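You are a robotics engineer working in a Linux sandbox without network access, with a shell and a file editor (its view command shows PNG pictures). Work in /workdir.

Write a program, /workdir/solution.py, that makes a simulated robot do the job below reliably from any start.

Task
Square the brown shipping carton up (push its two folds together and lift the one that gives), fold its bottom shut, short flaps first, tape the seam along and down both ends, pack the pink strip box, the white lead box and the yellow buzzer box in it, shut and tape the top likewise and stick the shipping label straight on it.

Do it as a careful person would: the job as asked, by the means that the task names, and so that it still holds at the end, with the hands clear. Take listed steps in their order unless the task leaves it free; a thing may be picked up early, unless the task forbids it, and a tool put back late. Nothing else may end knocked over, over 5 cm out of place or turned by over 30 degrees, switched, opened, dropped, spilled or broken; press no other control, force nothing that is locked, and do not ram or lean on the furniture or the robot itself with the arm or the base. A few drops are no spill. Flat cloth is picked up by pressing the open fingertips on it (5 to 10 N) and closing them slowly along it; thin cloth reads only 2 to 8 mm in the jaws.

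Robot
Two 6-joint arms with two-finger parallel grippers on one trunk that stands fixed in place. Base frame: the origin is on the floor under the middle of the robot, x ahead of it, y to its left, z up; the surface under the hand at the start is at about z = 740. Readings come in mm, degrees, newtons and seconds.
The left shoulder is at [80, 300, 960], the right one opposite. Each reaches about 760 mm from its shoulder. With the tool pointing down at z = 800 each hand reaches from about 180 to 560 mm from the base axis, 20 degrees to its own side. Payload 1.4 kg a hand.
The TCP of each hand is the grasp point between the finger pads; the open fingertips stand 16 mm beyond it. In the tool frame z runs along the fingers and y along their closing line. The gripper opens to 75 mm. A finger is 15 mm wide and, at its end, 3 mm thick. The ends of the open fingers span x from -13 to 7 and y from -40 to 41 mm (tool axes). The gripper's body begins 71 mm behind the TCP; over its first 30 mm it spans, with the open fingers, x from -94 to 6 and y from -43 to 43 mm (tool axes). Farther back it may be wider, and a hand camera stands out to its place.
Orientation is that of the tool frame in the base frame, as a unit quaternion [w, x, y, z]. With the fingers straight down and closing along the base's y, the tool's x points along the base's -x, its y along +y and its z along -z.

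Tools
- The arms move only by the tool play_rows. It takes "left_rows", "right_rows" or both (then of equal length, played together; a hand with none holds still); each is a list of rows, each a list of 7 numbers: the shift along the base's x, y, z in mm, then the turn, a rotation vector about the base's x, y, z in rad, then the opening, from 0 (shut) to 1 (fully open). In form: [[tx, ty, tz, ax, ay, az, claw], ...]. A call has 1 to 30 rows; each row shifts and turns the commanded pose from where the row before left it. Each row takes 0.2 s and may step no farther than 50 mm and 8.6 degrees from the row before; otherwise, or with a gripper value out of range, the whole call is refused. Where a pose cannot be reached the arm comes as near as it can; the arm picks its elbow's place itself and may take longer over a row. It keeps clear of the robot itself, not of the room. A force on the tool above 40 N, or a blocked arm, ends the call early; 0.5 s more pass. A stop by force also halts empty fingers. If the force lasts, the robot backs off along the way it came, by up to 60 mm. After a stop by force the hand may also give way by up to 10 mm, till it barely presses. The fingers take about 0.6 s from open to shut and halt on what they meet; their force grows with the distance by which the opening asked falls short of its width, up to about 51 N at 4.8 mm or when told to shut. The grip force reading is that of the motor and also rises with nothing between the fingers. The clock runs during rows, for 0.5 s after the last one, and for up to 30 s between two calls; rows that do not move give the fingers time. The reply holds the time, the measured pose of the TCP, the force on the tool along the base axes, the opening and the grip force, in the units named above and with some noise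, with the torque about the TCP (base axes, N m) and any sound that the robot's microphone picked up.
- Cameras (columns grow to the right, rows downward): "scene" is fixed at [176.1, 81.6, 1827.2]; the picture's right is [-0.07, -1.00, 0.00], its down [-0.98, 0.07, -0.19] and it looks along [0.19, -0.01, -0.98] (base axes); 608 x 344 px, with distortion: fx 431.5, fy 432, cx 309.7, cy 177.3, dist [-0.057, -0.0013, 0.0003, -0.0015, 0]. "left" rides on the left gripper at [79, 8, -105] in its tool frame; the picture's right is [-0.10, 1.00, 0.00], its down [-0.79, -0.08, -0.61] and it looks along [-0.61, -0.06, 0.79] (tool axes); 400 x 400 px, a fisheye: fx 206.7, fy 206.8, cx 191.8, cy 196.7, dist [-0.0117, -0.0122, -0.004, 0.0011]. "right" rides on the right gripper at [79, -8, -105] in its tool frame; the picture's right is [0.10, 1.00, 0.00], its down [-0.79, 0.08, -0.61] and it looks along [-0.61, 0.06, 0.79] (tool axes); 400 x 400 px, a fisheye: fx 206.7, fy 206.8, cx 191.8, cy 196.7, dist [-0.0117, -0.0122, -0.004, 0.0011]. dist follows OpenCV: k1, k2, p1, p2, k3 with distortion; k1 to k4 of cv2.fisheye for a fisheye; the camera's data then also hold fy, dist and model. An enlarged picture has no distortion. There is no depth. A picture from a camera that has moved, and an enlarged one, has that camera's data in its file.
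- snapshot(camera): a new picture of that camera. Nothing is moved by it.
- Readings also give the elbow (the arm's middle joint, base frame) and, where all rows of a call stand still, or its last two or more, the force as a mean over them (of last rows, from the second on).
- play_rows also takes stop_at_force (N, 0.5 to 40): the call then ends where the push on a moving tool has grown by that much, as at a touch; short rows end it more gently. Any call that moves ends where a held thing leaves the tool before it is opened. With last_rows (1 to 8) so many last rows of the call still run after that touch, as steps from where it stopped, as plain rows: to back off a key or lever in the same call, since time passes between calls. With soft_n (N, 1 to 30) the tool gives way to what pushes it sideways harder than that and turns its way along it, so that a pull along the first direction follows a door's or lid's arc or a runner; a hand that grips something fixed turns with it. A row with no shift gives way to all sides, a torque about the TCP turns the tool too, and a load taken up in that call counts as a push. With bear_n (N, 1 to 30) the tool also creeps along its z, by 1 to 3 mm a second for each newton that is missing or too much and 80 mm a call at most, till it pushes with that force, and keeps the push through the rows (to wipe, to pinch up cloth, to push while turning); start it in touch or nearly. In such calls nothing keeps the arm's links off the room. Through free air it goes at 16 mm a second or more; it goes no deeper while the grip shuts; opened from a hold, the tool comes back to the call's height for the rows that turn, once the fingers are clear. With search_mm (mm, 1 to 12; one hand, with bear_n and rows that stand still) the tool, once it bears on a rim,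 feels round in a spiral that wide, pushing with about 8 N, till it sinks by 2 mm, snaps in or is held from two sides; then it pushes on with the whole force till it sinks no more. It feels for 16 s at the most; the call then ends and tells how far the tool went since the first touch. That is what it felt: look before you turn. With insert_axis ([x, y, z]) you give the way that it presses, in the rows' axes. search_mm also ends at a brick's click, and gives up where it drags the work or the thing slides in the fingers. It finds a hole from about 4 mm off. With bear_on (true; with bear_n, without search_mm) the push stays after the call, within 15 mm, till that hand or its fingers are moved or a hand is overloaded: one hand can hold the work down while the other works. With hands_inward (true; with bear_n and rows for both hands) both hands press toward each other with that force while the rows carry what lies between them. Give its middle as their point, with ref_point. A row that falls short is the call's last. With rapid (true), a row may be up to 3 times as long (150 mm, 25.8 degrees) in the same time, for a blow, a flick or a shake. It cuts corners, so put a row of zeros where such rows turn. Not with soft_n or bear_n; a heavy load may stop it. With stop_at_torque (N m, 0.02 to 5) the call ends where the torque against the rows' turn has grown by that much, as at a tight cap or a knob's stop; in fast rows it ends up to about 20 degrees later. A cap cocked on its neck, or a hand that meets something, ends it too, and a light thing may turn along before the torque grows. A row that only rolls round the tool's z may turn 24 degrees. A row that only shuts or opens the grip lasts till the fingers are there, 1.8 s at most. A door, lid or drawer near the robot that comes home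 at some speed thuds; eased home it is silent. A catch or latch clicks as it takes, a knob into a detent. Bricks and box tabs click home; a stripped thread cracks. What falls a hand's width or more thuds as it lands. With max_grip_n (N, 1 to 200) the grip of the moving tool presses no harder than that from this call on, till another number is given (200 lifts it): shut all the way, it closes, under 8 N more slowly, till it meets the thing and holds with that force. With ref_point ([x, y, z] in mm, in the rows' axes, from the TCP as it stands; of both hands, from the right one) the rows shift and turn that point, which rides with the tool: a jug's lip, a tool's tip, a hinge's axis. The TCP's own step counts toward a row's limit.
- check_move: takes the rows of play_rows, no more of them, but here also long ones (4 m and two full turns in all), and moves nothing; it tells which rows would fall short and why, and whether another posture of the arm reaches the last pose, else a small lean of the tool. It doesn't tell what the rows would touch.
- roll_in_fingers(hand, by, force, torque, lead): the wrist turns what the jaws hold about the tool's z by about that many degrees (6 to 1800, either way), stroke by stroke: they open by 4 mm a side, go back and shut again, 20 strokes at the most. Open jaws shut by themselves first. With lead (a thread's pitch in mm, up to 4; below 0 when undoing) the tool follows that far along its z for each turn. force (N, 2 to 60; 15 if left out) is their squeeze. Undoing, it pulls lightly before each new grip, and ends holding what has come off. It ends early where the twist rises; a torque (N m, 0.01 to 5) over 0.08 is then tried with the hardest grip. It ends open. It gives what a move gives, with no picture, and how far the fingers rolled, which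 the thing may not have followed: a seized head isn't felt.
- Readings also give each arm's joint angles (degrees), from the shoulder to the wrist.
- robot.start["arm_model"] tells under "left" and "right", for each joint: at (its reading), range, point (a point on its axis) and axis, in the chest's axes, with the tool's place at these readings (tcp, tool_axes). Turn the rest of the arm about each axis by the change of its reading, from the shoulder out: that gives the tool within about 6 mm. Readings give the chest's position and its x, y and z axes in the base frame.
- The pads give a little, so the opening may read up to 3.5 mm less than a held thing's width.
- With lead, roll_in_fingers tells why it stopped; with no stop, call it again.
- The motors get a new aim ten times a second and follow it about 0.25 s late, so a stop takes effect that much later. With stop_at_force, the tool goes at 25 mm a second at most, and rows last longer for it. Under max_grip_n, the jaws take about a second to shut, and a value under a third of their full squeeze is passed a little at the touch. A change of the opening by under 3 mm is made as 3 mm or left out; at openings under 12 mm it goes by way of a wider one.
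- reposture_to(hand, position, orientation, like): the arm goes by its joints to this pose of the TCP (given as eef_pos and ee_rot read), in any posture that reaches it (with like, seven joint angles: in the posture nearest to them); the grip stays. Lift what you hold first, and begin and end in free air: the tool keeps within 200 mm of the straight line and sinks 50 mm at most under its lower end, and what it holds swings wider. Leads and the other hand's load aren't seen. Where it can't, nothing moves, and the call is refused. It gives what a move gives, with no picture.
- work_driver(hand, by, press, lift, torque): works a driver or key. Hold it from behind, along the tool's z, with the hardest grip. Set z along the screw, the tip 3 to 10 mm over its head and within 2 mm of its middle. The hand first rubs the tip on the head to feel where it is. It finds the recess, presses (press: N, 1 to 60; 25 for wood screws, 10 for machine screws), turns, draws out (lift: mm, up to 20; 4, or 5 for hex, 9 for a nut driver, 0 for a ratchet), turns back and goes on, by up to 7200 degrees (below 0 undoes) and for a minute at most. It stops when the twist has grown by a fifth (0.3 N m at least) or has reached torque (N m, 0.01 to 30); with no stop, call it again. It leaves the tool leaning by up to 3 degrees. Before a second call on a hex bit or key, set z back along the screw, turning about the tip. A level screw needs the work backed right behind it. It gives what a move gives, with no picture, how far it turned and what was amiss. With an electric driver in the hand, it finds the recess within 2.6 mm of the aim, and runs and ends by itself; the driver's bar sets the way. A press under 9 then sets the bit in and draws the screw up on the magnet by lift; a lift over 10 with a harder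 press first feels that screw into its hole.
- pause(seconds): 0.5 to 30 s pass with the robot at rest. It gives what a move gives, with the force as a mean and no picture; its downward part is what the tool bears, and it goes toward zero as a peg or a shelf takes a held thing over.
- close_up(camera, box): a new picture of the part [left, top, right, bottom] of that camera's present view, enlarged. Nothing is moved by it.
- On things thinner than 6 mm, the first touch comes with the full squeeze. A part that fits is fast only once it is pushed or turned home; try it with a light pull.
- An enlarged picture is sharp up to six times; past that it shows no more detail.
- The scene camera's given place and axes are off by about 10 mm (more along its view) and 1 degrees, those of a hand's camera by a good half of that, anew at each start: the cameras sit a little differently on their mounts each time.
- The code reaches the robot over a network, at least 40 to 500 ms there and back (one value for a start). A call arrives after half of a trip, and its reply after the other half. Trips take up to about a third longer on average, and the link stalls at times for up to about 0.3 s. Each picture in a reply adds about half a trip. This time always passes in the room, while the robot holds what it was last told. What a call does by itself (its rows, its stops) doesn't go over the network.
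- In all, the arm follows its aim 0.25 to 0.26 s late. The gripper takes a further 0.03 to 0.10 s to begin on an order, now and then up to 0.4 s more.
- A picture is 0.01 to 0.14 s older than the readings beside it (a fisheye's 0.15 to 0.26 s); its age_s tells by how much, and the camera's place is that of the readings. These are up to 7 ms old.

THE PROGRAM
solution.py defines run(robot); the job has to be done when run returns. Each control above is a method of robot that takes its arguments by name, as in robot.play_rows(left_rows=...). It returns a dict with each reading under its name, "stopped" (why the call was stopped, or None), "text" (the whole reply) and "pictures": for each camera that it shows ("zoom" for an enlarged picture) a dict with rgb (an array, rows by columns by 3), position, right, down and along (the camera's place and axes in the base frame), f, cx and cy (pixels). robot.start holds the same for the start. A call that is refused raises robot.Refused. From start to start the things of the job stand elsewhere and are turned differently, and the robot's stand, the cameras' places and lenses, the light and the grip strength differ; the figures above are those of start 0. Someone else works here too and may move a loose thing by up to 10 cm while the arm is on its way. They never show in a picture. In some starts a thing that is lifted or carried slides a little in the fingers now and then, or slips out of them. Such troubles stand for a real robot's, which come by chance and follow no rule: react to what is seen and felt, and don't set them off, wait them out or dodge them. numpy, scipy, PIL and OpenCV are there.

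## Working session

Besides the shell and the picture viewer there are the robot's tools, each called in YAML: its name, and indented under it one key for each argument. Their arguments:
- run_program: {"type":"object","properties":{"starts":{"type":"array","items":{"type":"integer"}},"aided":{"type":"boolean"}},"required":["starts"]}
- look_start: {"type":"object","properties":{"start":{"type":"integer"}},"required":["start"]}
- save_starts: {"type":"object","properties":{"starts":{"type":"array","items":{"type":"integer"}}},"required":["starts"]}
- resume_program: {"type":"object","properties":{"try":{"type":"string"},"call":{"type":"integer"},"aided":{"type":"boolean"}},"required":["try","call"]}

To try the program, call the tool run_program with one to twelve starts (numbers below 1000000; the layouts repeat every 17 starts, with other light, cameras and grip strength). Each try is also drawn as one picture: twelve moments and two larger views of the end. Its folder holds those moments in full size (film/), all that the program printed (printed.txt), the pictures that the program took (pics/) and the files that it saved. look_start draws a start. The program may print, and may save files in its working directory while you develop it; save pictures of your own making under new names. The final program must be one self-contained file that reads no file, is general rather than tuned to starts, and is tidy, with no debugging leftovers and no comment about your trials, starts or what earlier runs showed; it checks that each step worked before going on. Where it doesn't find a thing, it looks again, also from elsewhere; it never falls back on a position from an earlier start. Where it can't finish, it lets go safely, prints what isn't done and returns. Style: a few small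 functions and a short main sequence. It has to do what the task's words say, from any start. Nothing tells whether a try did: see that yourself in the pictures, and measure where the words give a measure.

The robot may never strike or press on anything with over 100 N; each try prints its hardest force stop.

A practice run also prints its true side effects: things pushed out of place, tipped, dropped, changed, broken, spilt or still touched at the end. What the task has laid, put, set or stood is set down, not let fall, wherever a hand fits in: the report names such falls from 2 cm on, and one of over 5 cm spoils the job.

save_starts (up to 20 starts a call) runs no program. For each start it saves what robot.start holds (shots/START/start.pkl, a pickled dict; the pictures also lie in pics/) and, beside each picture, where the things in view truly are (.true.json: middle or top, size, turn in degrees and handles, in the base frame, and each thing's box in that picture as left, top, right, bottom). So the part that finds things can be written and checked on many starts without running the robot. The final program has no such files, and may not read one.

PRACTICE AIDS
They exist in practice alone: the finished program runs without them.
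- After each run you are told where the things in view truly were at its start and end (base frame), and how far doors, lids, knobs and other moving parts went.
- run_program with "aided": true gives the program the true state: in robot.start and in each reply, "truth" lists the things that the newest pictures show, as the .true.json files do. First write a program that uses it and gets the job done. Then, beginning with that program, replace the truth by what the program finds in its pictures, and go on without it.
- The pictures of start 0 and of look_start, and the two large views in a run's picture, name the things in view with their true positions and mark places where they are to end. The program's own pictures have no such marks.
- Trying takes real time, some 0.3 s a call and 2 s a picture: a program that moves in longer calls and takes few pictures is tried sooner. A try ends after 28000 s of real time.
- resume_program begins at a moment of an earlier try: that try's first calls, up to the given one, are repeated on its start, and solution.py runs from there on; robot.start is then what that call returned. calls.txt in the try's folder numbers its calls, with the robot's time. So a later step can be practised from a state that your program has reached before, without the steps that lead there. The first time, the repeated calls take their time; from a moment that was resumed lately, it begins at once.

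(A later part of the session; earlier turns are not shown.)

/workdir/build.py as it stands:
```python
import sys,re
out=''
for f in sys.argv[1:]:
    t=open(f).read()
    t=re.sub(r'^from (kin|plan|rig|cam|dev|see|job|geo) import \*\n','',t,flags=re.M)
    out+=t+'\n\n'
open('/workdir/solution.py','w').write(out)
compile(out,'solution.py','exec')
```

View /workdir/pics/m.png

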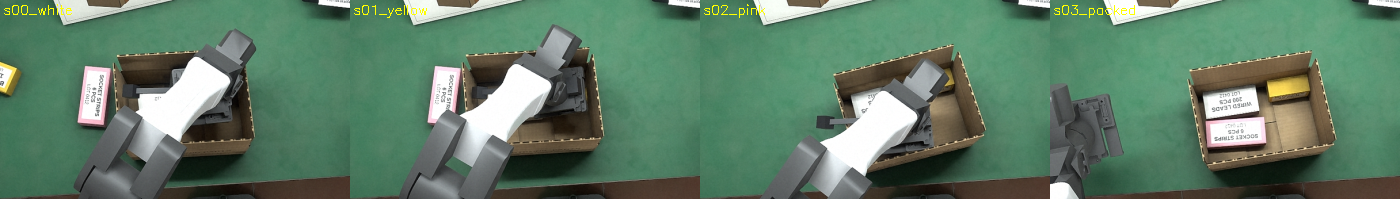

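```bash
cd /workdir; ls; ls src; wc -l src/*.py; cat b.sh show.sh; cat src/kin.py src/cam.py src/plan.py
```

```text
b.sh
build.py
cal3.py
cal4.py
calfit.py
calfit2.py
layouts.py
lib.py
mont.py
pics
runs
shots
show.sh
solution.py
src
start0
t1.py
t10.py
t11.py
t12.py
t13.py
t14.py
t2.py
t3.py
t4.py
t5.py
t6.py
t7.py
t8.py
t9.py
cam.py
carry.py
dev.py
e10.py
e11.py
e12.py
e13.py
e14.py
e15.py
e16.py
e17.py
e18.py
e19.py
e20.py
e21.py
e22.py
e23.py
e24.py
e25.py
e26.py
e27.py
e28.py
e29.py
e30.py
e31.py
e32.py
e33.py
e34.py
e35.py
e36.py
e37.py
e8.py
e9.py
exp1.py
exp2.py
exp3.py
exp4.py
exp5.py
exp6.py
exp7.py
fold.py
fold2.py
fold3.py
gun.py
kin.py
pack.py
plan.py
rig.py
sq.py
stand.py
tape.py
tip.py
   46 src/cam.py
   40 src/carry.py
   92 src/dev.py
   15 src/e10.py
   18 src/e11.py
   23 src/e12.py
   16 src/e13.py
    5 src/e14.py
   11 src/e15.py
   16 src/e16.py
   13 src/e17.py
   15 src/e18.py
    8 src/e19.py
    7 src/e20.py
    6 src/e21.py
    3 src/e22.py
    8 src/e23.py
   15 src/e24.py
    9 src/e25.py
    9 src/e26.py
    8 src/e27.py
   11 src/e28.py
    6 src/e29.py
    9 src/e30.py
   14 src/e31.py
    7 src/e32.py
   18 src/e33.py
    7 src/e34.py
    9 src/e35.py
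   12 src/e36.py
    8 src/e37.py
   20 src/e8.py
   10 src/e9.py
   39 src/exp1.py
   21 src/exp2.py
   12 src/exp3.py
   22 src/exp4.py
    2 src/exp5.py
   15 src/exp6.py
   24 src/exp7.py
   31 src/fold.py
   50 src/fold2.py
   29 src/fold3.py
   19 src/gun.py
  118 src/kin.py
   21 src/pack.py
   63 src/plan.py
  216 src/rig.py
   18 src/sq.py
   19 src/stand.py
   68 src/tape.py
   46 src/tip.py
 1347 total
cd /workdir; python3 build.py src/kin.py src/cam.py src/plan.py src/rig.py src/dev.py "$@"
#!/bin/bash
# show.sh cols width [run]
R=${3:-$(ls -d /workdir/runs/* | tail -1)}
rm -f /workdir/pics/m.png; python3 /workdir/mont.py /workdir/pics/m.png $1 $2 $R/s[0-9]*.png 2>/dev/null
cat $R/log.txt
import re
import numpy as np
import cv2
from scipy.optimize import least_squares
from scipy.spatial.transform import Rotation

X, Y, Z = np.eye(3)
SIDE = {'left': 1, 'right': -1}
DOWN = np.diag([-1.0, 1.0, -1.0])
JOINT_LOW = np.array([-140, -88, 16, -88, -88, -118.0])
JOINT_HIGH = np.array([140, 118, 175, 88, 88, 118.0])
WRIST_IN_TOOL = np.array([-44.0, 0.0, -166.3])
UPPER_ARM, FOREARM, FOREARM_BEND, WRIST_LINK = 264.0, 252.25, np.radians(13.77), 74.0


def vec(*values):
    return np.array(values, float)


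def unit(v):
    return np.asarray(v, float) / np.linalg.norm(v)


def turn(axis, degrees):
    """Rotation matrix about an axis."""
    return cv2.Rodrigues(unit(axis) * np.radians(degrees))[0]


def rotvec(R):
    return Rotation.from_matrix(R).as_rotvec()


def pose(p=(0, 0, 0), R=np.eye(3)):
    T = np.eye(4)
    T[:3, :3], T[:3, 3] = R, p
    return T


def inv(T):
    return pose(-T[:3, :3].T @ T[:3, 3], T[:3, :3].T)


def apply(T, points):
    return np.asarray(points, float) @ T[:3, :3].T + T[:3, 3]


def shifted(T, by):
    return pose(T[:3, 3] + by, T[:3, :3])


def about(point, axis, degrees):
    """Motion that turns about a line through a point."""
    R = turn(axis, degrees)
    return pose(point - R @ point, R)


def axes(z, x=None, y=None):
    """Tool orientation from the finger direction z and roughly one more axis."""
    z = unit(z)
    y = unit(np.cross(z, x)) if y is None else unit(y - z * np.dot(y, z))
    return np.column_stack([np.cross(y, z), y, z])


def blend(A, B, s):
    R = cv2.Rodrigues(s * rotvec(B[:3, :3] @ A[:3, :3].T))[0] @ A[:3, :3]
    return pose(A[:3, 3] + s * (B[:3, 3] - A[:3, 3]), R)


def gap(A, B):
    """Distance in mm and angle in degrees between two poses."""
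    return np.linalg.norm(A[:3, 3] - B[:3, 3]), np.degrees(np.linalg.norm(rotvec(B[:3, :3] @ A[:3, :3].T)))


def arm_base(hand):
    return vec(60, 300 * SIDE[hand], 960)


def chain(hand, q):
    """Tool pose, joint points and joint axes for the joint angles q (degrees)."""
    slew = turn(Z, q[0])
    out, across = slew @ X, slew @ Y
    lean = np.radians([q[1], q[1] + q[2], q[1] + q[2] + q[3]]) - [0, FOREARM_BEND, 0]
    points = [arm_base(hand), arm_base(hand) + 20 * out]
    for length, a in zip((UPPER_ARM, FOREARM, WRIST_LINK), lean):
        points.append(points[-1] + length * (np.sin(a) * out + np.cos(a) * Z))
    pitched = slew @ turn(Y, q[1] + q[2] + q[3] - 180)
    R = pitched @ turn(X, q[4]) @ DOWN @ turn(Z, q[5])
    T = pose(points[-1] - R @ WRIST_IN_TOOL, R)
    return T, np.array(points + points[-1:]), np.array([Z, across, across, across, pitched @ X, R[:, 2]])


def joints_for(hand, T):
    """Joint angles (degrees) of a tool pose, and how many degrees they keep from their ends."""
    R = T[:3, :3]
    wrist = apply(T, WRIST_IN_TOOL) - arm_base(hand)
    slew = np.arctan2(wrist[1], wrist[0])
    out, across = vec(np.cos(slew), np.sin(slew), 0), vec(-np.sin(slew), np.cos(slew), 0)
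    swing = np.arcsin(np.clip(R[:, 2] @ across, -1, 1))
    pitch = np.arctan2(R[:, 2] @ out, R[2, 2]) % (2 * np.pi)
    r, z = wrist @ out - 20 - WRIST_LINK * np.sin(pitch), wrist[2] - WRIST_LINK * np.cos(pitch)
    c = (r * r + z * z - UPPER_ARM ** 2 - FOREARM ** 2) / (2 * UPPER_ARM * FOREARM)
    bend = np.arccos(np.clip(c, -1, 1))
    shoulder = np.arctan2(r, z) - np.arctan2(FOREARM * np.sin(bend), UPPER_ARM + FOREARM * np.cos(bend))
    elbow = bend + FOREARM_BEND
    hinge = -np.cos(pitch) * out + np.sin(pitch) * Z
    roll = np.arctan2(hinge @ R[:, 1], -hinge @ R[:, 0])
    q = np.degrees([slew, shoulder, elbow, pitch - shoulder - elbow, swing, roll])
    return q, min((q - JOINT_LOW).min(), (JOINT_HIGH - q).min()) - 100 * max(0.0, c - 1)


def read_pose(reply, hand):
    w, x, y, z = reply[hand + '_ee_rot']
    return pose(reply[hand + '_eef_pos'], Rotation.from_quat([x, y, z, w]).as_matrix())


def read_joints(reply, hand):
    a, s = reply[hand + '_joint angles'], SIDE[hand]
    return vec(-s * a[0], a[1], a[3], a[4], s * (a[5] - 90), -s * a[6])
from kin import *


class View:
    """A picture with its lens and its pose T (camera to base frame)."""

    def __init__(self, picture):
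        self.rgb = np.ascontiguousarray(picture['rgb'])
        u, _, vt = np.linalg.svd(np.column_stack([picture[k] for k in ('right', 'down', 'along')]))
        self.T = pose(picture['position'], u @ vt)
        self.f = vec(picture['f'], picture.get('fy', picture['f']))
        self.c = vec(picture['cx'], picture['cy'])
        self.model, self.dist = picture.get('model'), np.asarray(picture.get('dist', []), float)

    def project(self, points, T=None):
        """Pixels of points in the base frame; nan where the lens cannot see them."""
        p = apply(inv(self.T if T is None else T), points)
        side = np.maximum(np.hypot(p[..., 0], p[..., 1]), 1e-9)
        angle, k = np.arctan2(side, p[..., 2]), self.dist
        if self.model == 'fisheye':
            a = angle ** 2
            r = angle * (1 + a * (k[0] + a * (k[1] + a * (k[2] + a * k[3]))))
            xy = p[..., :2] * np.where(angle < 1.25, r / side, np.nan)[..., None]
        else:
            xy = p[..., :2] / np.where(angle < 1.05, p[..., 2], np.nan)[..., None]
            if len(k):
                x, y = xy[..., 0], xy[..., 1]
                a = x * x + y * y
                g = 1 + a * (k[0] + a * (k[1] + a * k[4]))
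                xy = np.stack([x * g + 2 * k[2] * x * y + k[3] * (a + 2 * x * x),
                               y * g + 2 * k[3] * x * y + k[2] * (a + 2 * y * y)], -1)
        return xy * self.f + self.c

    def rays(self, pixels):
        """Unit directions in the base frame through these pixels."""
        px = np.asarray(pixels, float).reshape(-1, 1, 2)
        K = np.array([[self.f[0], 0, self.c[0]], [0, self.f[1], self.c[1]], [0, 0, 1]])
        undo = cv2.fisheye.undistortPoints if self.model == 'fisheye' else cv2.undistortPoints
        xy = undo(px, K, self.dist if len(self.dist) else np.zeros(5)).reshape(-1, 2)
        d = np.column_stack([xy, np.ones(len(xy))]) @ self.T[:3, :3].T
        return d / np.linalg.norm(d, axis=1, keepdims=True)

    def on_level(self, pixels, z):
        """Where the rays through these pixels meet the height z."""
        d = self.rays(pixels)
        return self.T[:3, 3] + d * ((z - self.T[2, 3]) / d[:, 2])[:, None]
from kin import *

TABLE = 740.0
FIXED = [(pose((0, 0, TABLE - 200)), (2000, 2000, 200)), (pose((0, 0, 672)), (160, 430, 200)),
         (pose((60, 300, 900)), (62, 62, 85)), (pose((60, -300, 900)), (62, 62, 85))]


def balls(hand, q, width, held=()):
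    """Spheres (x, y, z, radius) that cover the hand, the forearm and what the hand holds."""
    T, points, _ = chain(hand, q)
    finger = [(-3, 2, 9, 8), (-7, 6, -12, 13), (-10, 12, -38, 17), (-38, 10, -45, 15), (-10, 24, -72, 20), (-72, 16, -72, 20)]
    own = [(x, s * (y + width / 2), z, r) for x, y, z, r in finger for s in (1, -1)]
    own += [(-20, 0, -98, 36), (-66, 0, -98, 34), (79, 8 * SIDE[hand], -105, 22), (38, 0, -118, 14), (-44, 0, -135, 36)]
    own = np.array(own + list(held), float)
    own[:, :3] = apply(T, own[:, :3])
    arm = [np.r_[points[4], 40]] + [np.r_[points[3] + s * (points[2] - points[3]), 40] for s in (0, 0.25, 0.5, 0.75, 1)]
    return np.vstack([own, arm])


def clearance(spheres, blocks, others=None):
    """Least distance of spheres from blocks (pose, half sizes) and from other spheres."""
    least = np.inf
    for T, half in blocks:
        d = np.abs((spheres[:, :3] - T[:3, 3]) @ T[:3, :3]) - half
        least = min(least, (np.linalg.norm(d.clip(0), axis=1) + d.max(1).clip(None, 0) - spheres[:, 3]).min())
    if others is not None:
        apart = np.linalg.norm(spheres[:, None, :3] - others[:, :3], axis=2) - spheres[:, 3:] - others[:, 3]
        least = min(least, apart.min() - 10)
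    return least


def plan_path(start, goal, shape, room, want=22.0):
    """Joint angles from start to goal that keep shape(q) clear by room(spheres), with as few bends as needed."""
    ends = [(shape(q), room(shape(q))) for q in (start, goal)]

    def steps(a, b):
        return np.linspace(a, b, int(np.abs(b - a).max() / 3) + 2)[1:]

    def slack(way, floor):
        least = 0.0
        for q in way[np.argsort(np.arange(len(way)) * 0.618 % 1)]:
            s = shape(q)
            need = min([want] + [free - 2 + 0.12 * np.abs(s - end).max() for end, free in ends])
            least = min(least, room(s) - need)
            if least <= floor:
                break
        return least
    random = np.random.default_rng(0)
    high = vec((start[0] + goal[0]) / 2, -5, 80, 50, 0, (start[5] + goal[5]) / 2)
    best, score = None, -np.inf
    for k in range(500):
        shares = [(), (0.5,), (0.15, 0.85)][min(k, 1 + k % 2)]
        lift, wide = random.uniform(0, min(1, 0.15 + k / 60)), min(35, 4 + k / 6)
        vias = [start + s * (goal - start) for s in shares]
        vias = [np.clip(q + lift * (high - q) + random.normal(0, wide, 6) * (1, .6, .8, 1, 1, 1), JOINT_LOW + 6, JOINT_HIGH - 6) for q in vias]
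        corners = [start] + vias + [goal]
        way = np.vstack([steps(a, b) for a, b in zip(corners, corners[1:])])
        free = slack(way, score)
        if free > score:
            best, score = way, free
        if score >= 0:
            break
    return best, score
```

```bash
cd /workdir; cat src/rig.py src/dev.py
```

```text
from kin import *
from cam import *
from plan import *

JOINT_LAG = vec(0.3, 1.0, 0.9, 0.7, 0.9, 0.6)
JOINT_GIVE = vec(0.06, 0.085, 0.11, 0.5, 0.5, 0.5)
JOINT_SPRING = np.radians(vec(80, 80, 80, 10, 10, 10))
MOST_TRIM = vec(3.5, 3.5, 3.5, 14, 14, 8)
TIP = vec(-3, 0, 16)


def weight_torques(hand, q):
    """Rough torque (N m) of the arm's own weight about each joint."""
    T, points, directions = chain(hand, q)
    masses = vec(1.3, 0.9, 0.45, 0.35, 0.55, 0.1)
    places = np.vstack([(points[1:4] + points[2:5]) / 2, apply(T, [(-44, 0, -150), (-44, 0, -90), (70, 0, -110)])])
    first = [0, 0, 1, 2, 3, 4]
    moments = np.array([masses[k:] @ (places[k:] - points[j]) for j, k in enumerate(first)])
    return 0.00981 * (moments[:, 0] * directions[:, 1] - moments[:, 1] * directions[:, 0])


class Arm:
    """One arm: its calibration, its aim, the push it keeps up and what was last commanded."""

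    def __init__(self, hand, reply):
        self.hand = hand
        self.offset, self.mount = np.zeros(6), np.eye(4)
        self.claw = min(1.0, reply[hand + '_grip_width'] / 75)
        self.point, self.weight, self.weight_at, self.held = TIP, 0.0, np.zeros(3), ()
        self.read(reply)
        self.rest_here(reply)

    def rest_here(self, reply):
        """At the start and after a stop, the commanded pose is the measured one."""
        self.sent = read_pose(reply, self.hand)
        self.push, self.lead, self.trim = np.zeros(3), np.zeros(6), np.zeros(6)
        self.aim = self.at()

    def read(self, reply):
        self.q = read_joints(reply, self.hand)
        self.width, self.force = reply[self.hand + '_grip_width'], np.array(reply[self.hand + '_wrist_force'])

    def error(self, q):
        return self.offset + JOINT_GIVE * weight_torques(self.hand, q)

    def strain(self):
        """Degrees by which the joints trail their command beyond friction."""
        trail = joints_for(self.hand, self.sent)[0] - self.q
        return trail - np.clip(trail, -JOINT_LAG, JOINT_LAG)

    def at(self):
        """Where the tool truly is."""
        return chain(self.hand, self.q + self.error(self.q) - JOINT_GIVE * JOINT_SPRING * self.strain())[0]

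    def motor_joints(self, T):
        q = joints_for(self.hand, T)[0]
        return q - self.error(q)

    def margin(self, T):
        q, free = joints_for(self.hand, T)
        q = q - self.offset
        return min((q - JOINT_LOW).min(), (JOINT_HIGH - q).min()) + min(0.0, free + 2)

    def effort(self, q, push):
        """Extra joint angles that make the tool push with this force and bear its load."""
        T, points, directions = chain(self.hand, q)
        moments = np.cross(apply(T, self.point) - points, push) + np.cross(apply(T, self.weight_at) - points, self.weight * Z)
        return (moments * directions).sum(1) / 1000 * (1 / JOINT_SPRING + JOINT_GIVE)

    def command(self, T, push):
        """The pose to command, led a little so that joint friction does not leave the tool behind."""
        q = self.motor_joints(T)
        self.lead = np.clip(self.lead + np.clip(4 * (q - self.motor_joints(self.aim)), -1.2, 1.2), -JOINT_LAG, JOINT_LAG)
        self.aim, self.push = T, push
        return self.pose_for(q + self.lead + self.trim + self.effort(q, push))

    def pose_for(self, q):
        return chain(self.hand, np.clip(q, JOINT_LOW + 0.7, JOINT_HIGH - 0.7))[0]

    def row(self, T):
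        step = np.r_[T[:3, 3] - self.sent[:3, 3], rotvec(T[:3, :3] @ self.sent[:3, :3].T), self.claw]
        self.sent = T
        return step.tolist()


class Rig:
    def __init__(self, robot):
        self.robot, self.reply = robot, robot.start
        self.arms = {hand: Arm(hand, robot.start) for hand in SIDE}
        self.blocks = {}

    def send(self, commands, **options):
        """Play commanded poses, one a row; steps that are too long for a row are split."""
        fine = {h: [self.arms[h].sent] for h in commands}
        for goals in zip(*commands.values()):
            starts = [poses[-1] for poses in fine.values()]
            parts = int(max(max(gap(a, b) / vec(48, 8.3)) for a, b in zip(starts, goals))) + 1
            for poses, a, b in zip(fine.values(), starts, goals):
                poses += [blend(a, b, (k + 1) / parts) for k in range(parts)]
        for i in range(1, len(poses), 30):
            rows = {h + '_rows': [self.arms[h].row(T) for T in fine[h][i:i + 30]] for h in fine}
            self.reply = self.robot.play_rows(**rows, **options)
            stop = self.reply['stopped'] or ''
            for arm in self.arms.values():
                arm.read(self.reply)
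            if 'left the tool' in stop:
                log('LOOSE', stop)
                done = min(i + int(re.search(r'row (\d+)', stop)[1]), len(poses) - 1)
                rest = {h: fine[h][done:] if h in fine else [arm.sent] * (len(poses) - done) for h, arm in self.arms.items()}
                for h, arm in self.arms.items():
                    arm.sent = read_pose(self.reply, h)
                return self.send(rest, **options)
            if stop or 'out of reach' in self.reply['text']:
                log('STOP', stop or [l for l in self.reply['text'].split('\n') if 'reach' in l])
                for h in SIDE if stop else fine:
                    self.arms[h].rest_here(self.reply)
                return False
        return True

    def move(self, paths, claw=None, push=None, speed=100.0, spin=25.0, rest=0, **options):
        """Both hands pass their poses together, at mm and degrees a second at most, and build up a push."""
        size = max(len(p) if isinstance(p, list) else 1 for p in paths.values())

        def spread(first, values):
            values = [first] + (values if isinstance(values, list) else [values])
            return values + values[-1:] * (size + 1 - len(values))
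        pushes = {h: spread(self.arms[h].push, (push or {}).get(h, self.arms[h].push)) for h in paths}
        paths = {h: spread(self.arms[h].aim, p) for h, p in paths.items()}
        seconds = [max(max(*(gap(paths[h][k], paths[h][k + 1]) / vec(speed, spin)),
                           np.linalg.norm(pushes[h][k + 1] - pushes[h][k]) / 20, 1e-4) for h in paths) for k in range(size)]
        clock = np.r_[0, np.cumsum(seconds)]
        marks = np.interp(np.linspace(0, clock[-1], int(np.ceil(clock[-1] / 0.2)) + 1)[1:], clock, np.arange(size + 1))
        marks = [(min(int(m), size - 1), m - min(int(m), size - 1)) for m in list(marks) + [size] * rest]
        commands = {}
        for h, p in paths.items():
            arm, f = self.arms[h], pushes[h]
            arm.claw = (claw or {}).get(h, arm.claw)
            poses = [blend(p[k], p[k + 1], s) for k, s in marks]
            worst = min(poses, key=arm.margin)
            if arm.margin(worst) < 0:
                log('UNREACHABLE', h, worst[:3, 3], joints_for(h, worst))
            commands[h] = [arm.command(T, f[k] + s * (f[k + 1] - f[k])) for T, (k, s) in zip(poses, marks)]
        return self.send(commands, **options)

    def swing(self, goals, claw=None):
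        """A move through free air, straight in the joints."""
        ends = {h: (joints_for(h, self.arms[h].aim)[0], joints_for(h, T)[0]) for h, T in goals.items()}
        paths = {h: [chain(h, a + (b - a) * s)[0] for s in np.linspace(0, 1, 9)[1:]] for h, (a, b) in ends.items()}
        return self.move(paths, claw, speed=170, spin=32)

    def room(self, hand, skip=()):
        """A function that tells how far spheres of this arm keep from everything known."""
        other = self.arms['left' if hand == 'right' else 'right']
        others = balls(other.hand, joints_for(other.hand, other.aim)[0], other.width, other.held)
        blocks = FIXED + [b for name, b in self.blocks.items() if name not in skip]
        return lambda spheres: clearance(spheres, blocks, others)

    def travel(self, hand, goal, claw=None, speed=170, spin=35):
        """A planned move through free air."""
        arm = self.arms[hand]
        width = max(arm.width, 75 * (claw or 0))
        way, free = plan_path(joints_for(hand, arm.aim)[0], joints_for(hand, goal)[0], lambda q: balls(hand, q, width, arm.held), self.room(hand))
        if free < 0:
            log('TIGHT', hand, free, goal[:3, 3])
        return self.move({hand: [chain(hand, q)[0] for q in way]}, None if claw is None else {hand: claw}, speed=speed, spin=spin)

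    def settle(self, *hands, within=2.0, tries=3):
        """Small corrections in free air until the tools are at their aims."""
        for _ in range(tries):
            commands = {}
            for h in hands:
                arm = self.arms[h]
                if np.linalg.norm(apply(arm.at(), arm.point) - apply(arm.aim, arm.point)) > within:
                    goal = arm.motor_joints(arm.aim)
                    held = arm.trim + arm.effort(goal, arm.push)
                    miss, pull = goal - arm.q, joints_for(h, arm.sent)[0] - held - arm.q
                    way = np.sign(miss)
                    lead = way * np.clip(way * pull, 0.7 * JOINT_LAG, 3 * JOINT_LAG)
                    arm.lead = np.where(np.abs(miss) > 0.15, lead, pull - miss)
                    commands[h] = [arm.pose_for(goal + arm.lead + held)]
            if not commands:
                break
            self.send(commands)

    def firm(self, paths, push=None, bearing=None, limit=1.0, **options):
        """Like move, but after each pose the command is led by what the tools lag, except along a bearing direction."""
        for goals in zip(*paths.values()):
            if not self.move(dict(zip(paths, goals)), push=push, **options):
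                return False
            for h in paths:
                arm, free = self.arms[h], (bearing or {}).get(h, np.zeros(3))
                off = apply(arm.at(), arm.point) - apply(arm.aim, arm.point)
                miss = arm.motor_joints(shifted(arm.aim, free * (free @ off))) - arm.q
                arm.trim = np.clip(arm.trim + 0.8 * (miss - np.clip(miss, -0.3, 0.3)), -limit * MOST_TRIM, limit * MOST_TRIM)
        return True

    def relax(self, *hands):
        for h in hands:
            self.arms[h].trim = np.zeros(6)

    def grip(self, claw, **options):
        for h, opening in claw.items():
            self.arms[h].claw = opening
        return self.send({h: [self.arms[h].sent] for h in claw}, **options)

    def look(self, camera, box=None):
        if box is None:
            view = View(self.robot.snapshot(camera=camera)['pictures'][camera])
        else:
            view = View(self.robot.close_up(camera=camera, box=[int(b) for b in box])['pictures']['zoom'])
        view.camera, view.given = camera, view.T
        if camera in self.arms:
            arm = self.arms[camera]
            view.q = arm.q
            view.T = arm.at() @ inv(chain(camera, arm.q)[0]) @ view.given @ arm.mount
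        return view
import pickle, os, time
np.set_printoptions(precision=1,suppress=True,linewidth=200)
_logf=open('log.txt','w')
def log(*a): print(*a,file=_logf,flush=True)
def status(rig,tag='',hands=SIDE):
    for h in hands:
        a=rig.arms[h]; T=a.at()
        log(tag,'t%.0f'%rig.reply['time'],h[0],'at',T[:3,3],'err',T[:3,3]-a.aim[:3,3],'%.1fdeg'%gap(T,a.aim)[1],'F',a.force,'w',a.width)
SHOTS=[]
def shot(rig,tag,camera='scene',at=None,size=200):
    box=None
    if at is not None:
        v=View(rig.robot.start['pictures'][camera]) if camera=='scene' and 'scene' in rig.robot.start.get('pictures',{}) else rig.look(camera)
        c=v.project(vec(*at)); r=size*v.f[0]/np.linalg.norm(vec(*at)-v.T[:3,3]); H,W=v.rgb.shape[:2]; a=W/H
        box=[max(0,c[0]-r*a),max(0,c[1]-r),min(W,c[0]+r*a),min(H,c[1]+r)]
    v=rig.look(camera,box); cv2.imwrite('s%02d_%s.png'%(len(SHOTS),tag),v.rgb[:,:,::-1]); v.tag=tag; SHOTS.append(v)
    pickle.dump([s.__dict__ for s in SHOTS],open('shots.pkl','wb'))
    return v
def cal0(rig):
    rig.arms['left'].offset=vec(-0.5,-0.8,-0.38,-3.0,-0.65,0.13); rig.arms['right'].offset=vec(-0.5,-0.7,-0.1,2.8,0.25,0.76)
    for a in rig.arms.values(): a.aim=a.at()
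def truth(rig,cam='scene',say=True,r=None):
    r=r or rig.robot.snapshot(camera=cam); T={t['name'].replace('brown shipping carton','c').strip():t for t in r['truth']}
    if say: log('   T:',' '.join('%s=%.0f'%(''.join(w[0] for w in n.split()[1:]) if not n.startswith('c b') else 'K'+''.join(w[0] for w in n.split()[2:]),t['now']) for n,t in sorted(T.items()) if 'now' in t), {n:(t.get('centre',t.get('top')),t['yaw'],t.get('tilt')) for n,t in T.items() if n in ('c','c inside')})
    return T
def tool(p,z,x=None,y=None,point=TIP):
    R=axes(z,x=x,y=y); return pose(np.asarray(p,float)-R@point,R)
def jac(h,q,point=(0,0,0)):
    T,P,ax=chain(h,q); return np.cross(ax,apply(T,point)-P)/1000, ax
def torques(rig,h):
    a=rig.arms[h]; Jv,Jw=jac(h,a.q); tau=Jv@a.force+Jw@np.array(rig.reply[h+'_torque'])
    log('     ',h[0],'dq',a.q-joints_for(h,a.sent)[0],'tau',np.array2string(tau,precision=2))
def brief(rig,cam='scene'):
    T=truth(rig,cam,False); c=T.get('c',{}); w=[T[n]['now'] for n in ('c left wall','c right wall') if n in T]
    log('     wall',w,c.get('centre'),c.get('yaw'),c.get('tilt'),'back',T.get('c back wall',{}).get('centre')); return T
def flat_frame(T):
    t=T['c inside']; R=turn(Z,t['yaw']); return pose(vec(*t['top'][:2],740)+44.5*R[:,1],R)
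class Counted:
    """Counts calls, so that a stage can be resumed."""
    def __init__(s,robot,n=0): s.__dict__.update(_r=robot,n=n,start=robot.start,Refused=robot.Refused)
    def __getattr__(s,k):
        f=getattr(s._r,k)
        def g(**a):
            s.n+=1; return f(**a)
        return g
def save(rig,name,**extra):
    arms={h:a.__dict__ for h,a in rig.arms.items()}
    pickle.dump((rig.robot.n,arms,extra),open('ck_%s.pkl'%name,'wb')); log('CHECKPOINT',name,'call',rig.robot.n)
def begin(robot,ck=None):
    rig=Rig(Counted(robot))
    if ck is None: return rig,{}
    n,arms,extra=pickle.load(open('/workdir/runs/%s.pkl'%ck,'rb')); rig.robot.n=n
    for h in arms: rig.arms[h].__dict__.update(arms[h])
    return rig,extra
def ang(rig,tag='',cam='scene'):
    T=truth(rig,cam,False); k={'left':'l','right':'r','front':'f','back':'b'}
    s=' '.join('%s%s=%.0f'%(k[n.split()[1]],n.split()[2][0].upper(),t['now']) for n,t in sorted(T.items()) if 'now' in t and (abs(t['now'])>1) and n!='c back wall')
    c=T.get('c',{}); log('  ',tag,s,c.get('centre',''),c.get('yaw',''),c.get('tilt','')); return T
HAND_PTS=np.array([(0,40,16),(0,-40,16),(-94,43,-71),(-94,-43,-71),(0,75,-71),(0,-75,-71),(-94,43,-101),(-94,-43,-101),(100,0,-95),(100,0,-125),(-44,0,-166),(-80,0,-166)],float)
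def can(rig,h,poses):
    prev=rig.arms[h].sent; rows=[]
    for B in poses: rows.append(np.r_[B[:3,3]-prev[:3,3],rotvec(B[:3,:3]@prev[:3,:3].T),1].tolist()); prev=B
    return rig.robot.check_move(**{h+'_rows':rows})['text']
def cparts(th):
    c,s=np.cos(np.radians(th)),np.sin(np.radians(th)); P={}
    for n,p,h in (('front',(-75*c,-75*s-2),50.5),('back',(75*c,75*s+2),50.5),('left',(-110-2*s,2*c),46.5),('right',(110+2*s,-2*c),46.5)):
        P['c %s wall'%n if n!='front' else 'c']=('centre',vec(p[0],0,p[1]))
        P['c %s bottom flap'%n]=('pivot',vec(p[0],-h,p[1])); P['c %s top flap'%n]=('pivot',vec(p[0],h,p[1]))
    return P
def ctruth(rig,tag='',say=True):
    """true carton frame (centre; u, v, w), wall angle, things"""
    T={}
    for c in ('scene','left','right'):
        T.update(truth(rig,c,False))
        if sum(k.startswith('c ') for k in T)>=7: break
    th=next((T[k]['now'] if k!='c back wall' else 180-T[k]['now'] for k in ('c left wall','c right wall','c back wall') if k in T),90)
    P=cparts(th); ks=[k for k in P if k in T]; A=[P[k][1] for k in ks]; B=[vec(*T[k][P[k][0]]) for k in ks]; a,b=np.mean(A,0),np.mean(B,0)
    A=[p-a for p in A]; B=[p-b for p in B]
    for k in ks:
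        if 'flap' in k and k.split()[1] in('front','back'):
            A.append(X*60*(1 if k in('c back bottom flap','c front top flap') else -1)); B.append(60*vec(*T[k]['axis']))
    R=Rotation.align_vectors(np.array(B),np.array(A))[0].as_matrix(); K=pose(b-R@a,R)
    if say:
        s=' '.join('%s%s=%.0f'%(n.split()[1][0],n.split()[2][0].upper(),t['now']) for n,t in sorted(T.items()) if 'flap' in n and abs(t['now'])>1)
        log('  ',tag,'th=%.0f'%th,s,'| c',K[:3,3],'yaw %.1f'%np.degrees(np.arctan2(R[1,0],R[0,0])),'uz %.2f'%R[2,0],'v',np.array2string(R[:,1],precision=2),[(n,t) for n,t in T.items() if 'tape' in n and 'gun' not in n] or '')
    note(rig,K,th,T); return K,th,T
def note(rig,K,th,T):
    c,s=np.cos(np.radians(th)),np.sin(np.radians(th)); hv=128
    rig.blocks['carton']=(K,(114+75*abs(c),hv,75*s+4))
    for k,t in T.items():
        if 'box' in k or 'feeder' in k: rig.blocks[k]=(pose(t['centre'],turn(Z,t['yaw'])),vec(*t.get('size',(120,118,75)))/2)
    rig.blocks.setdefault('leaflet',(pose((760,100,900)),(130,260,170)))
```

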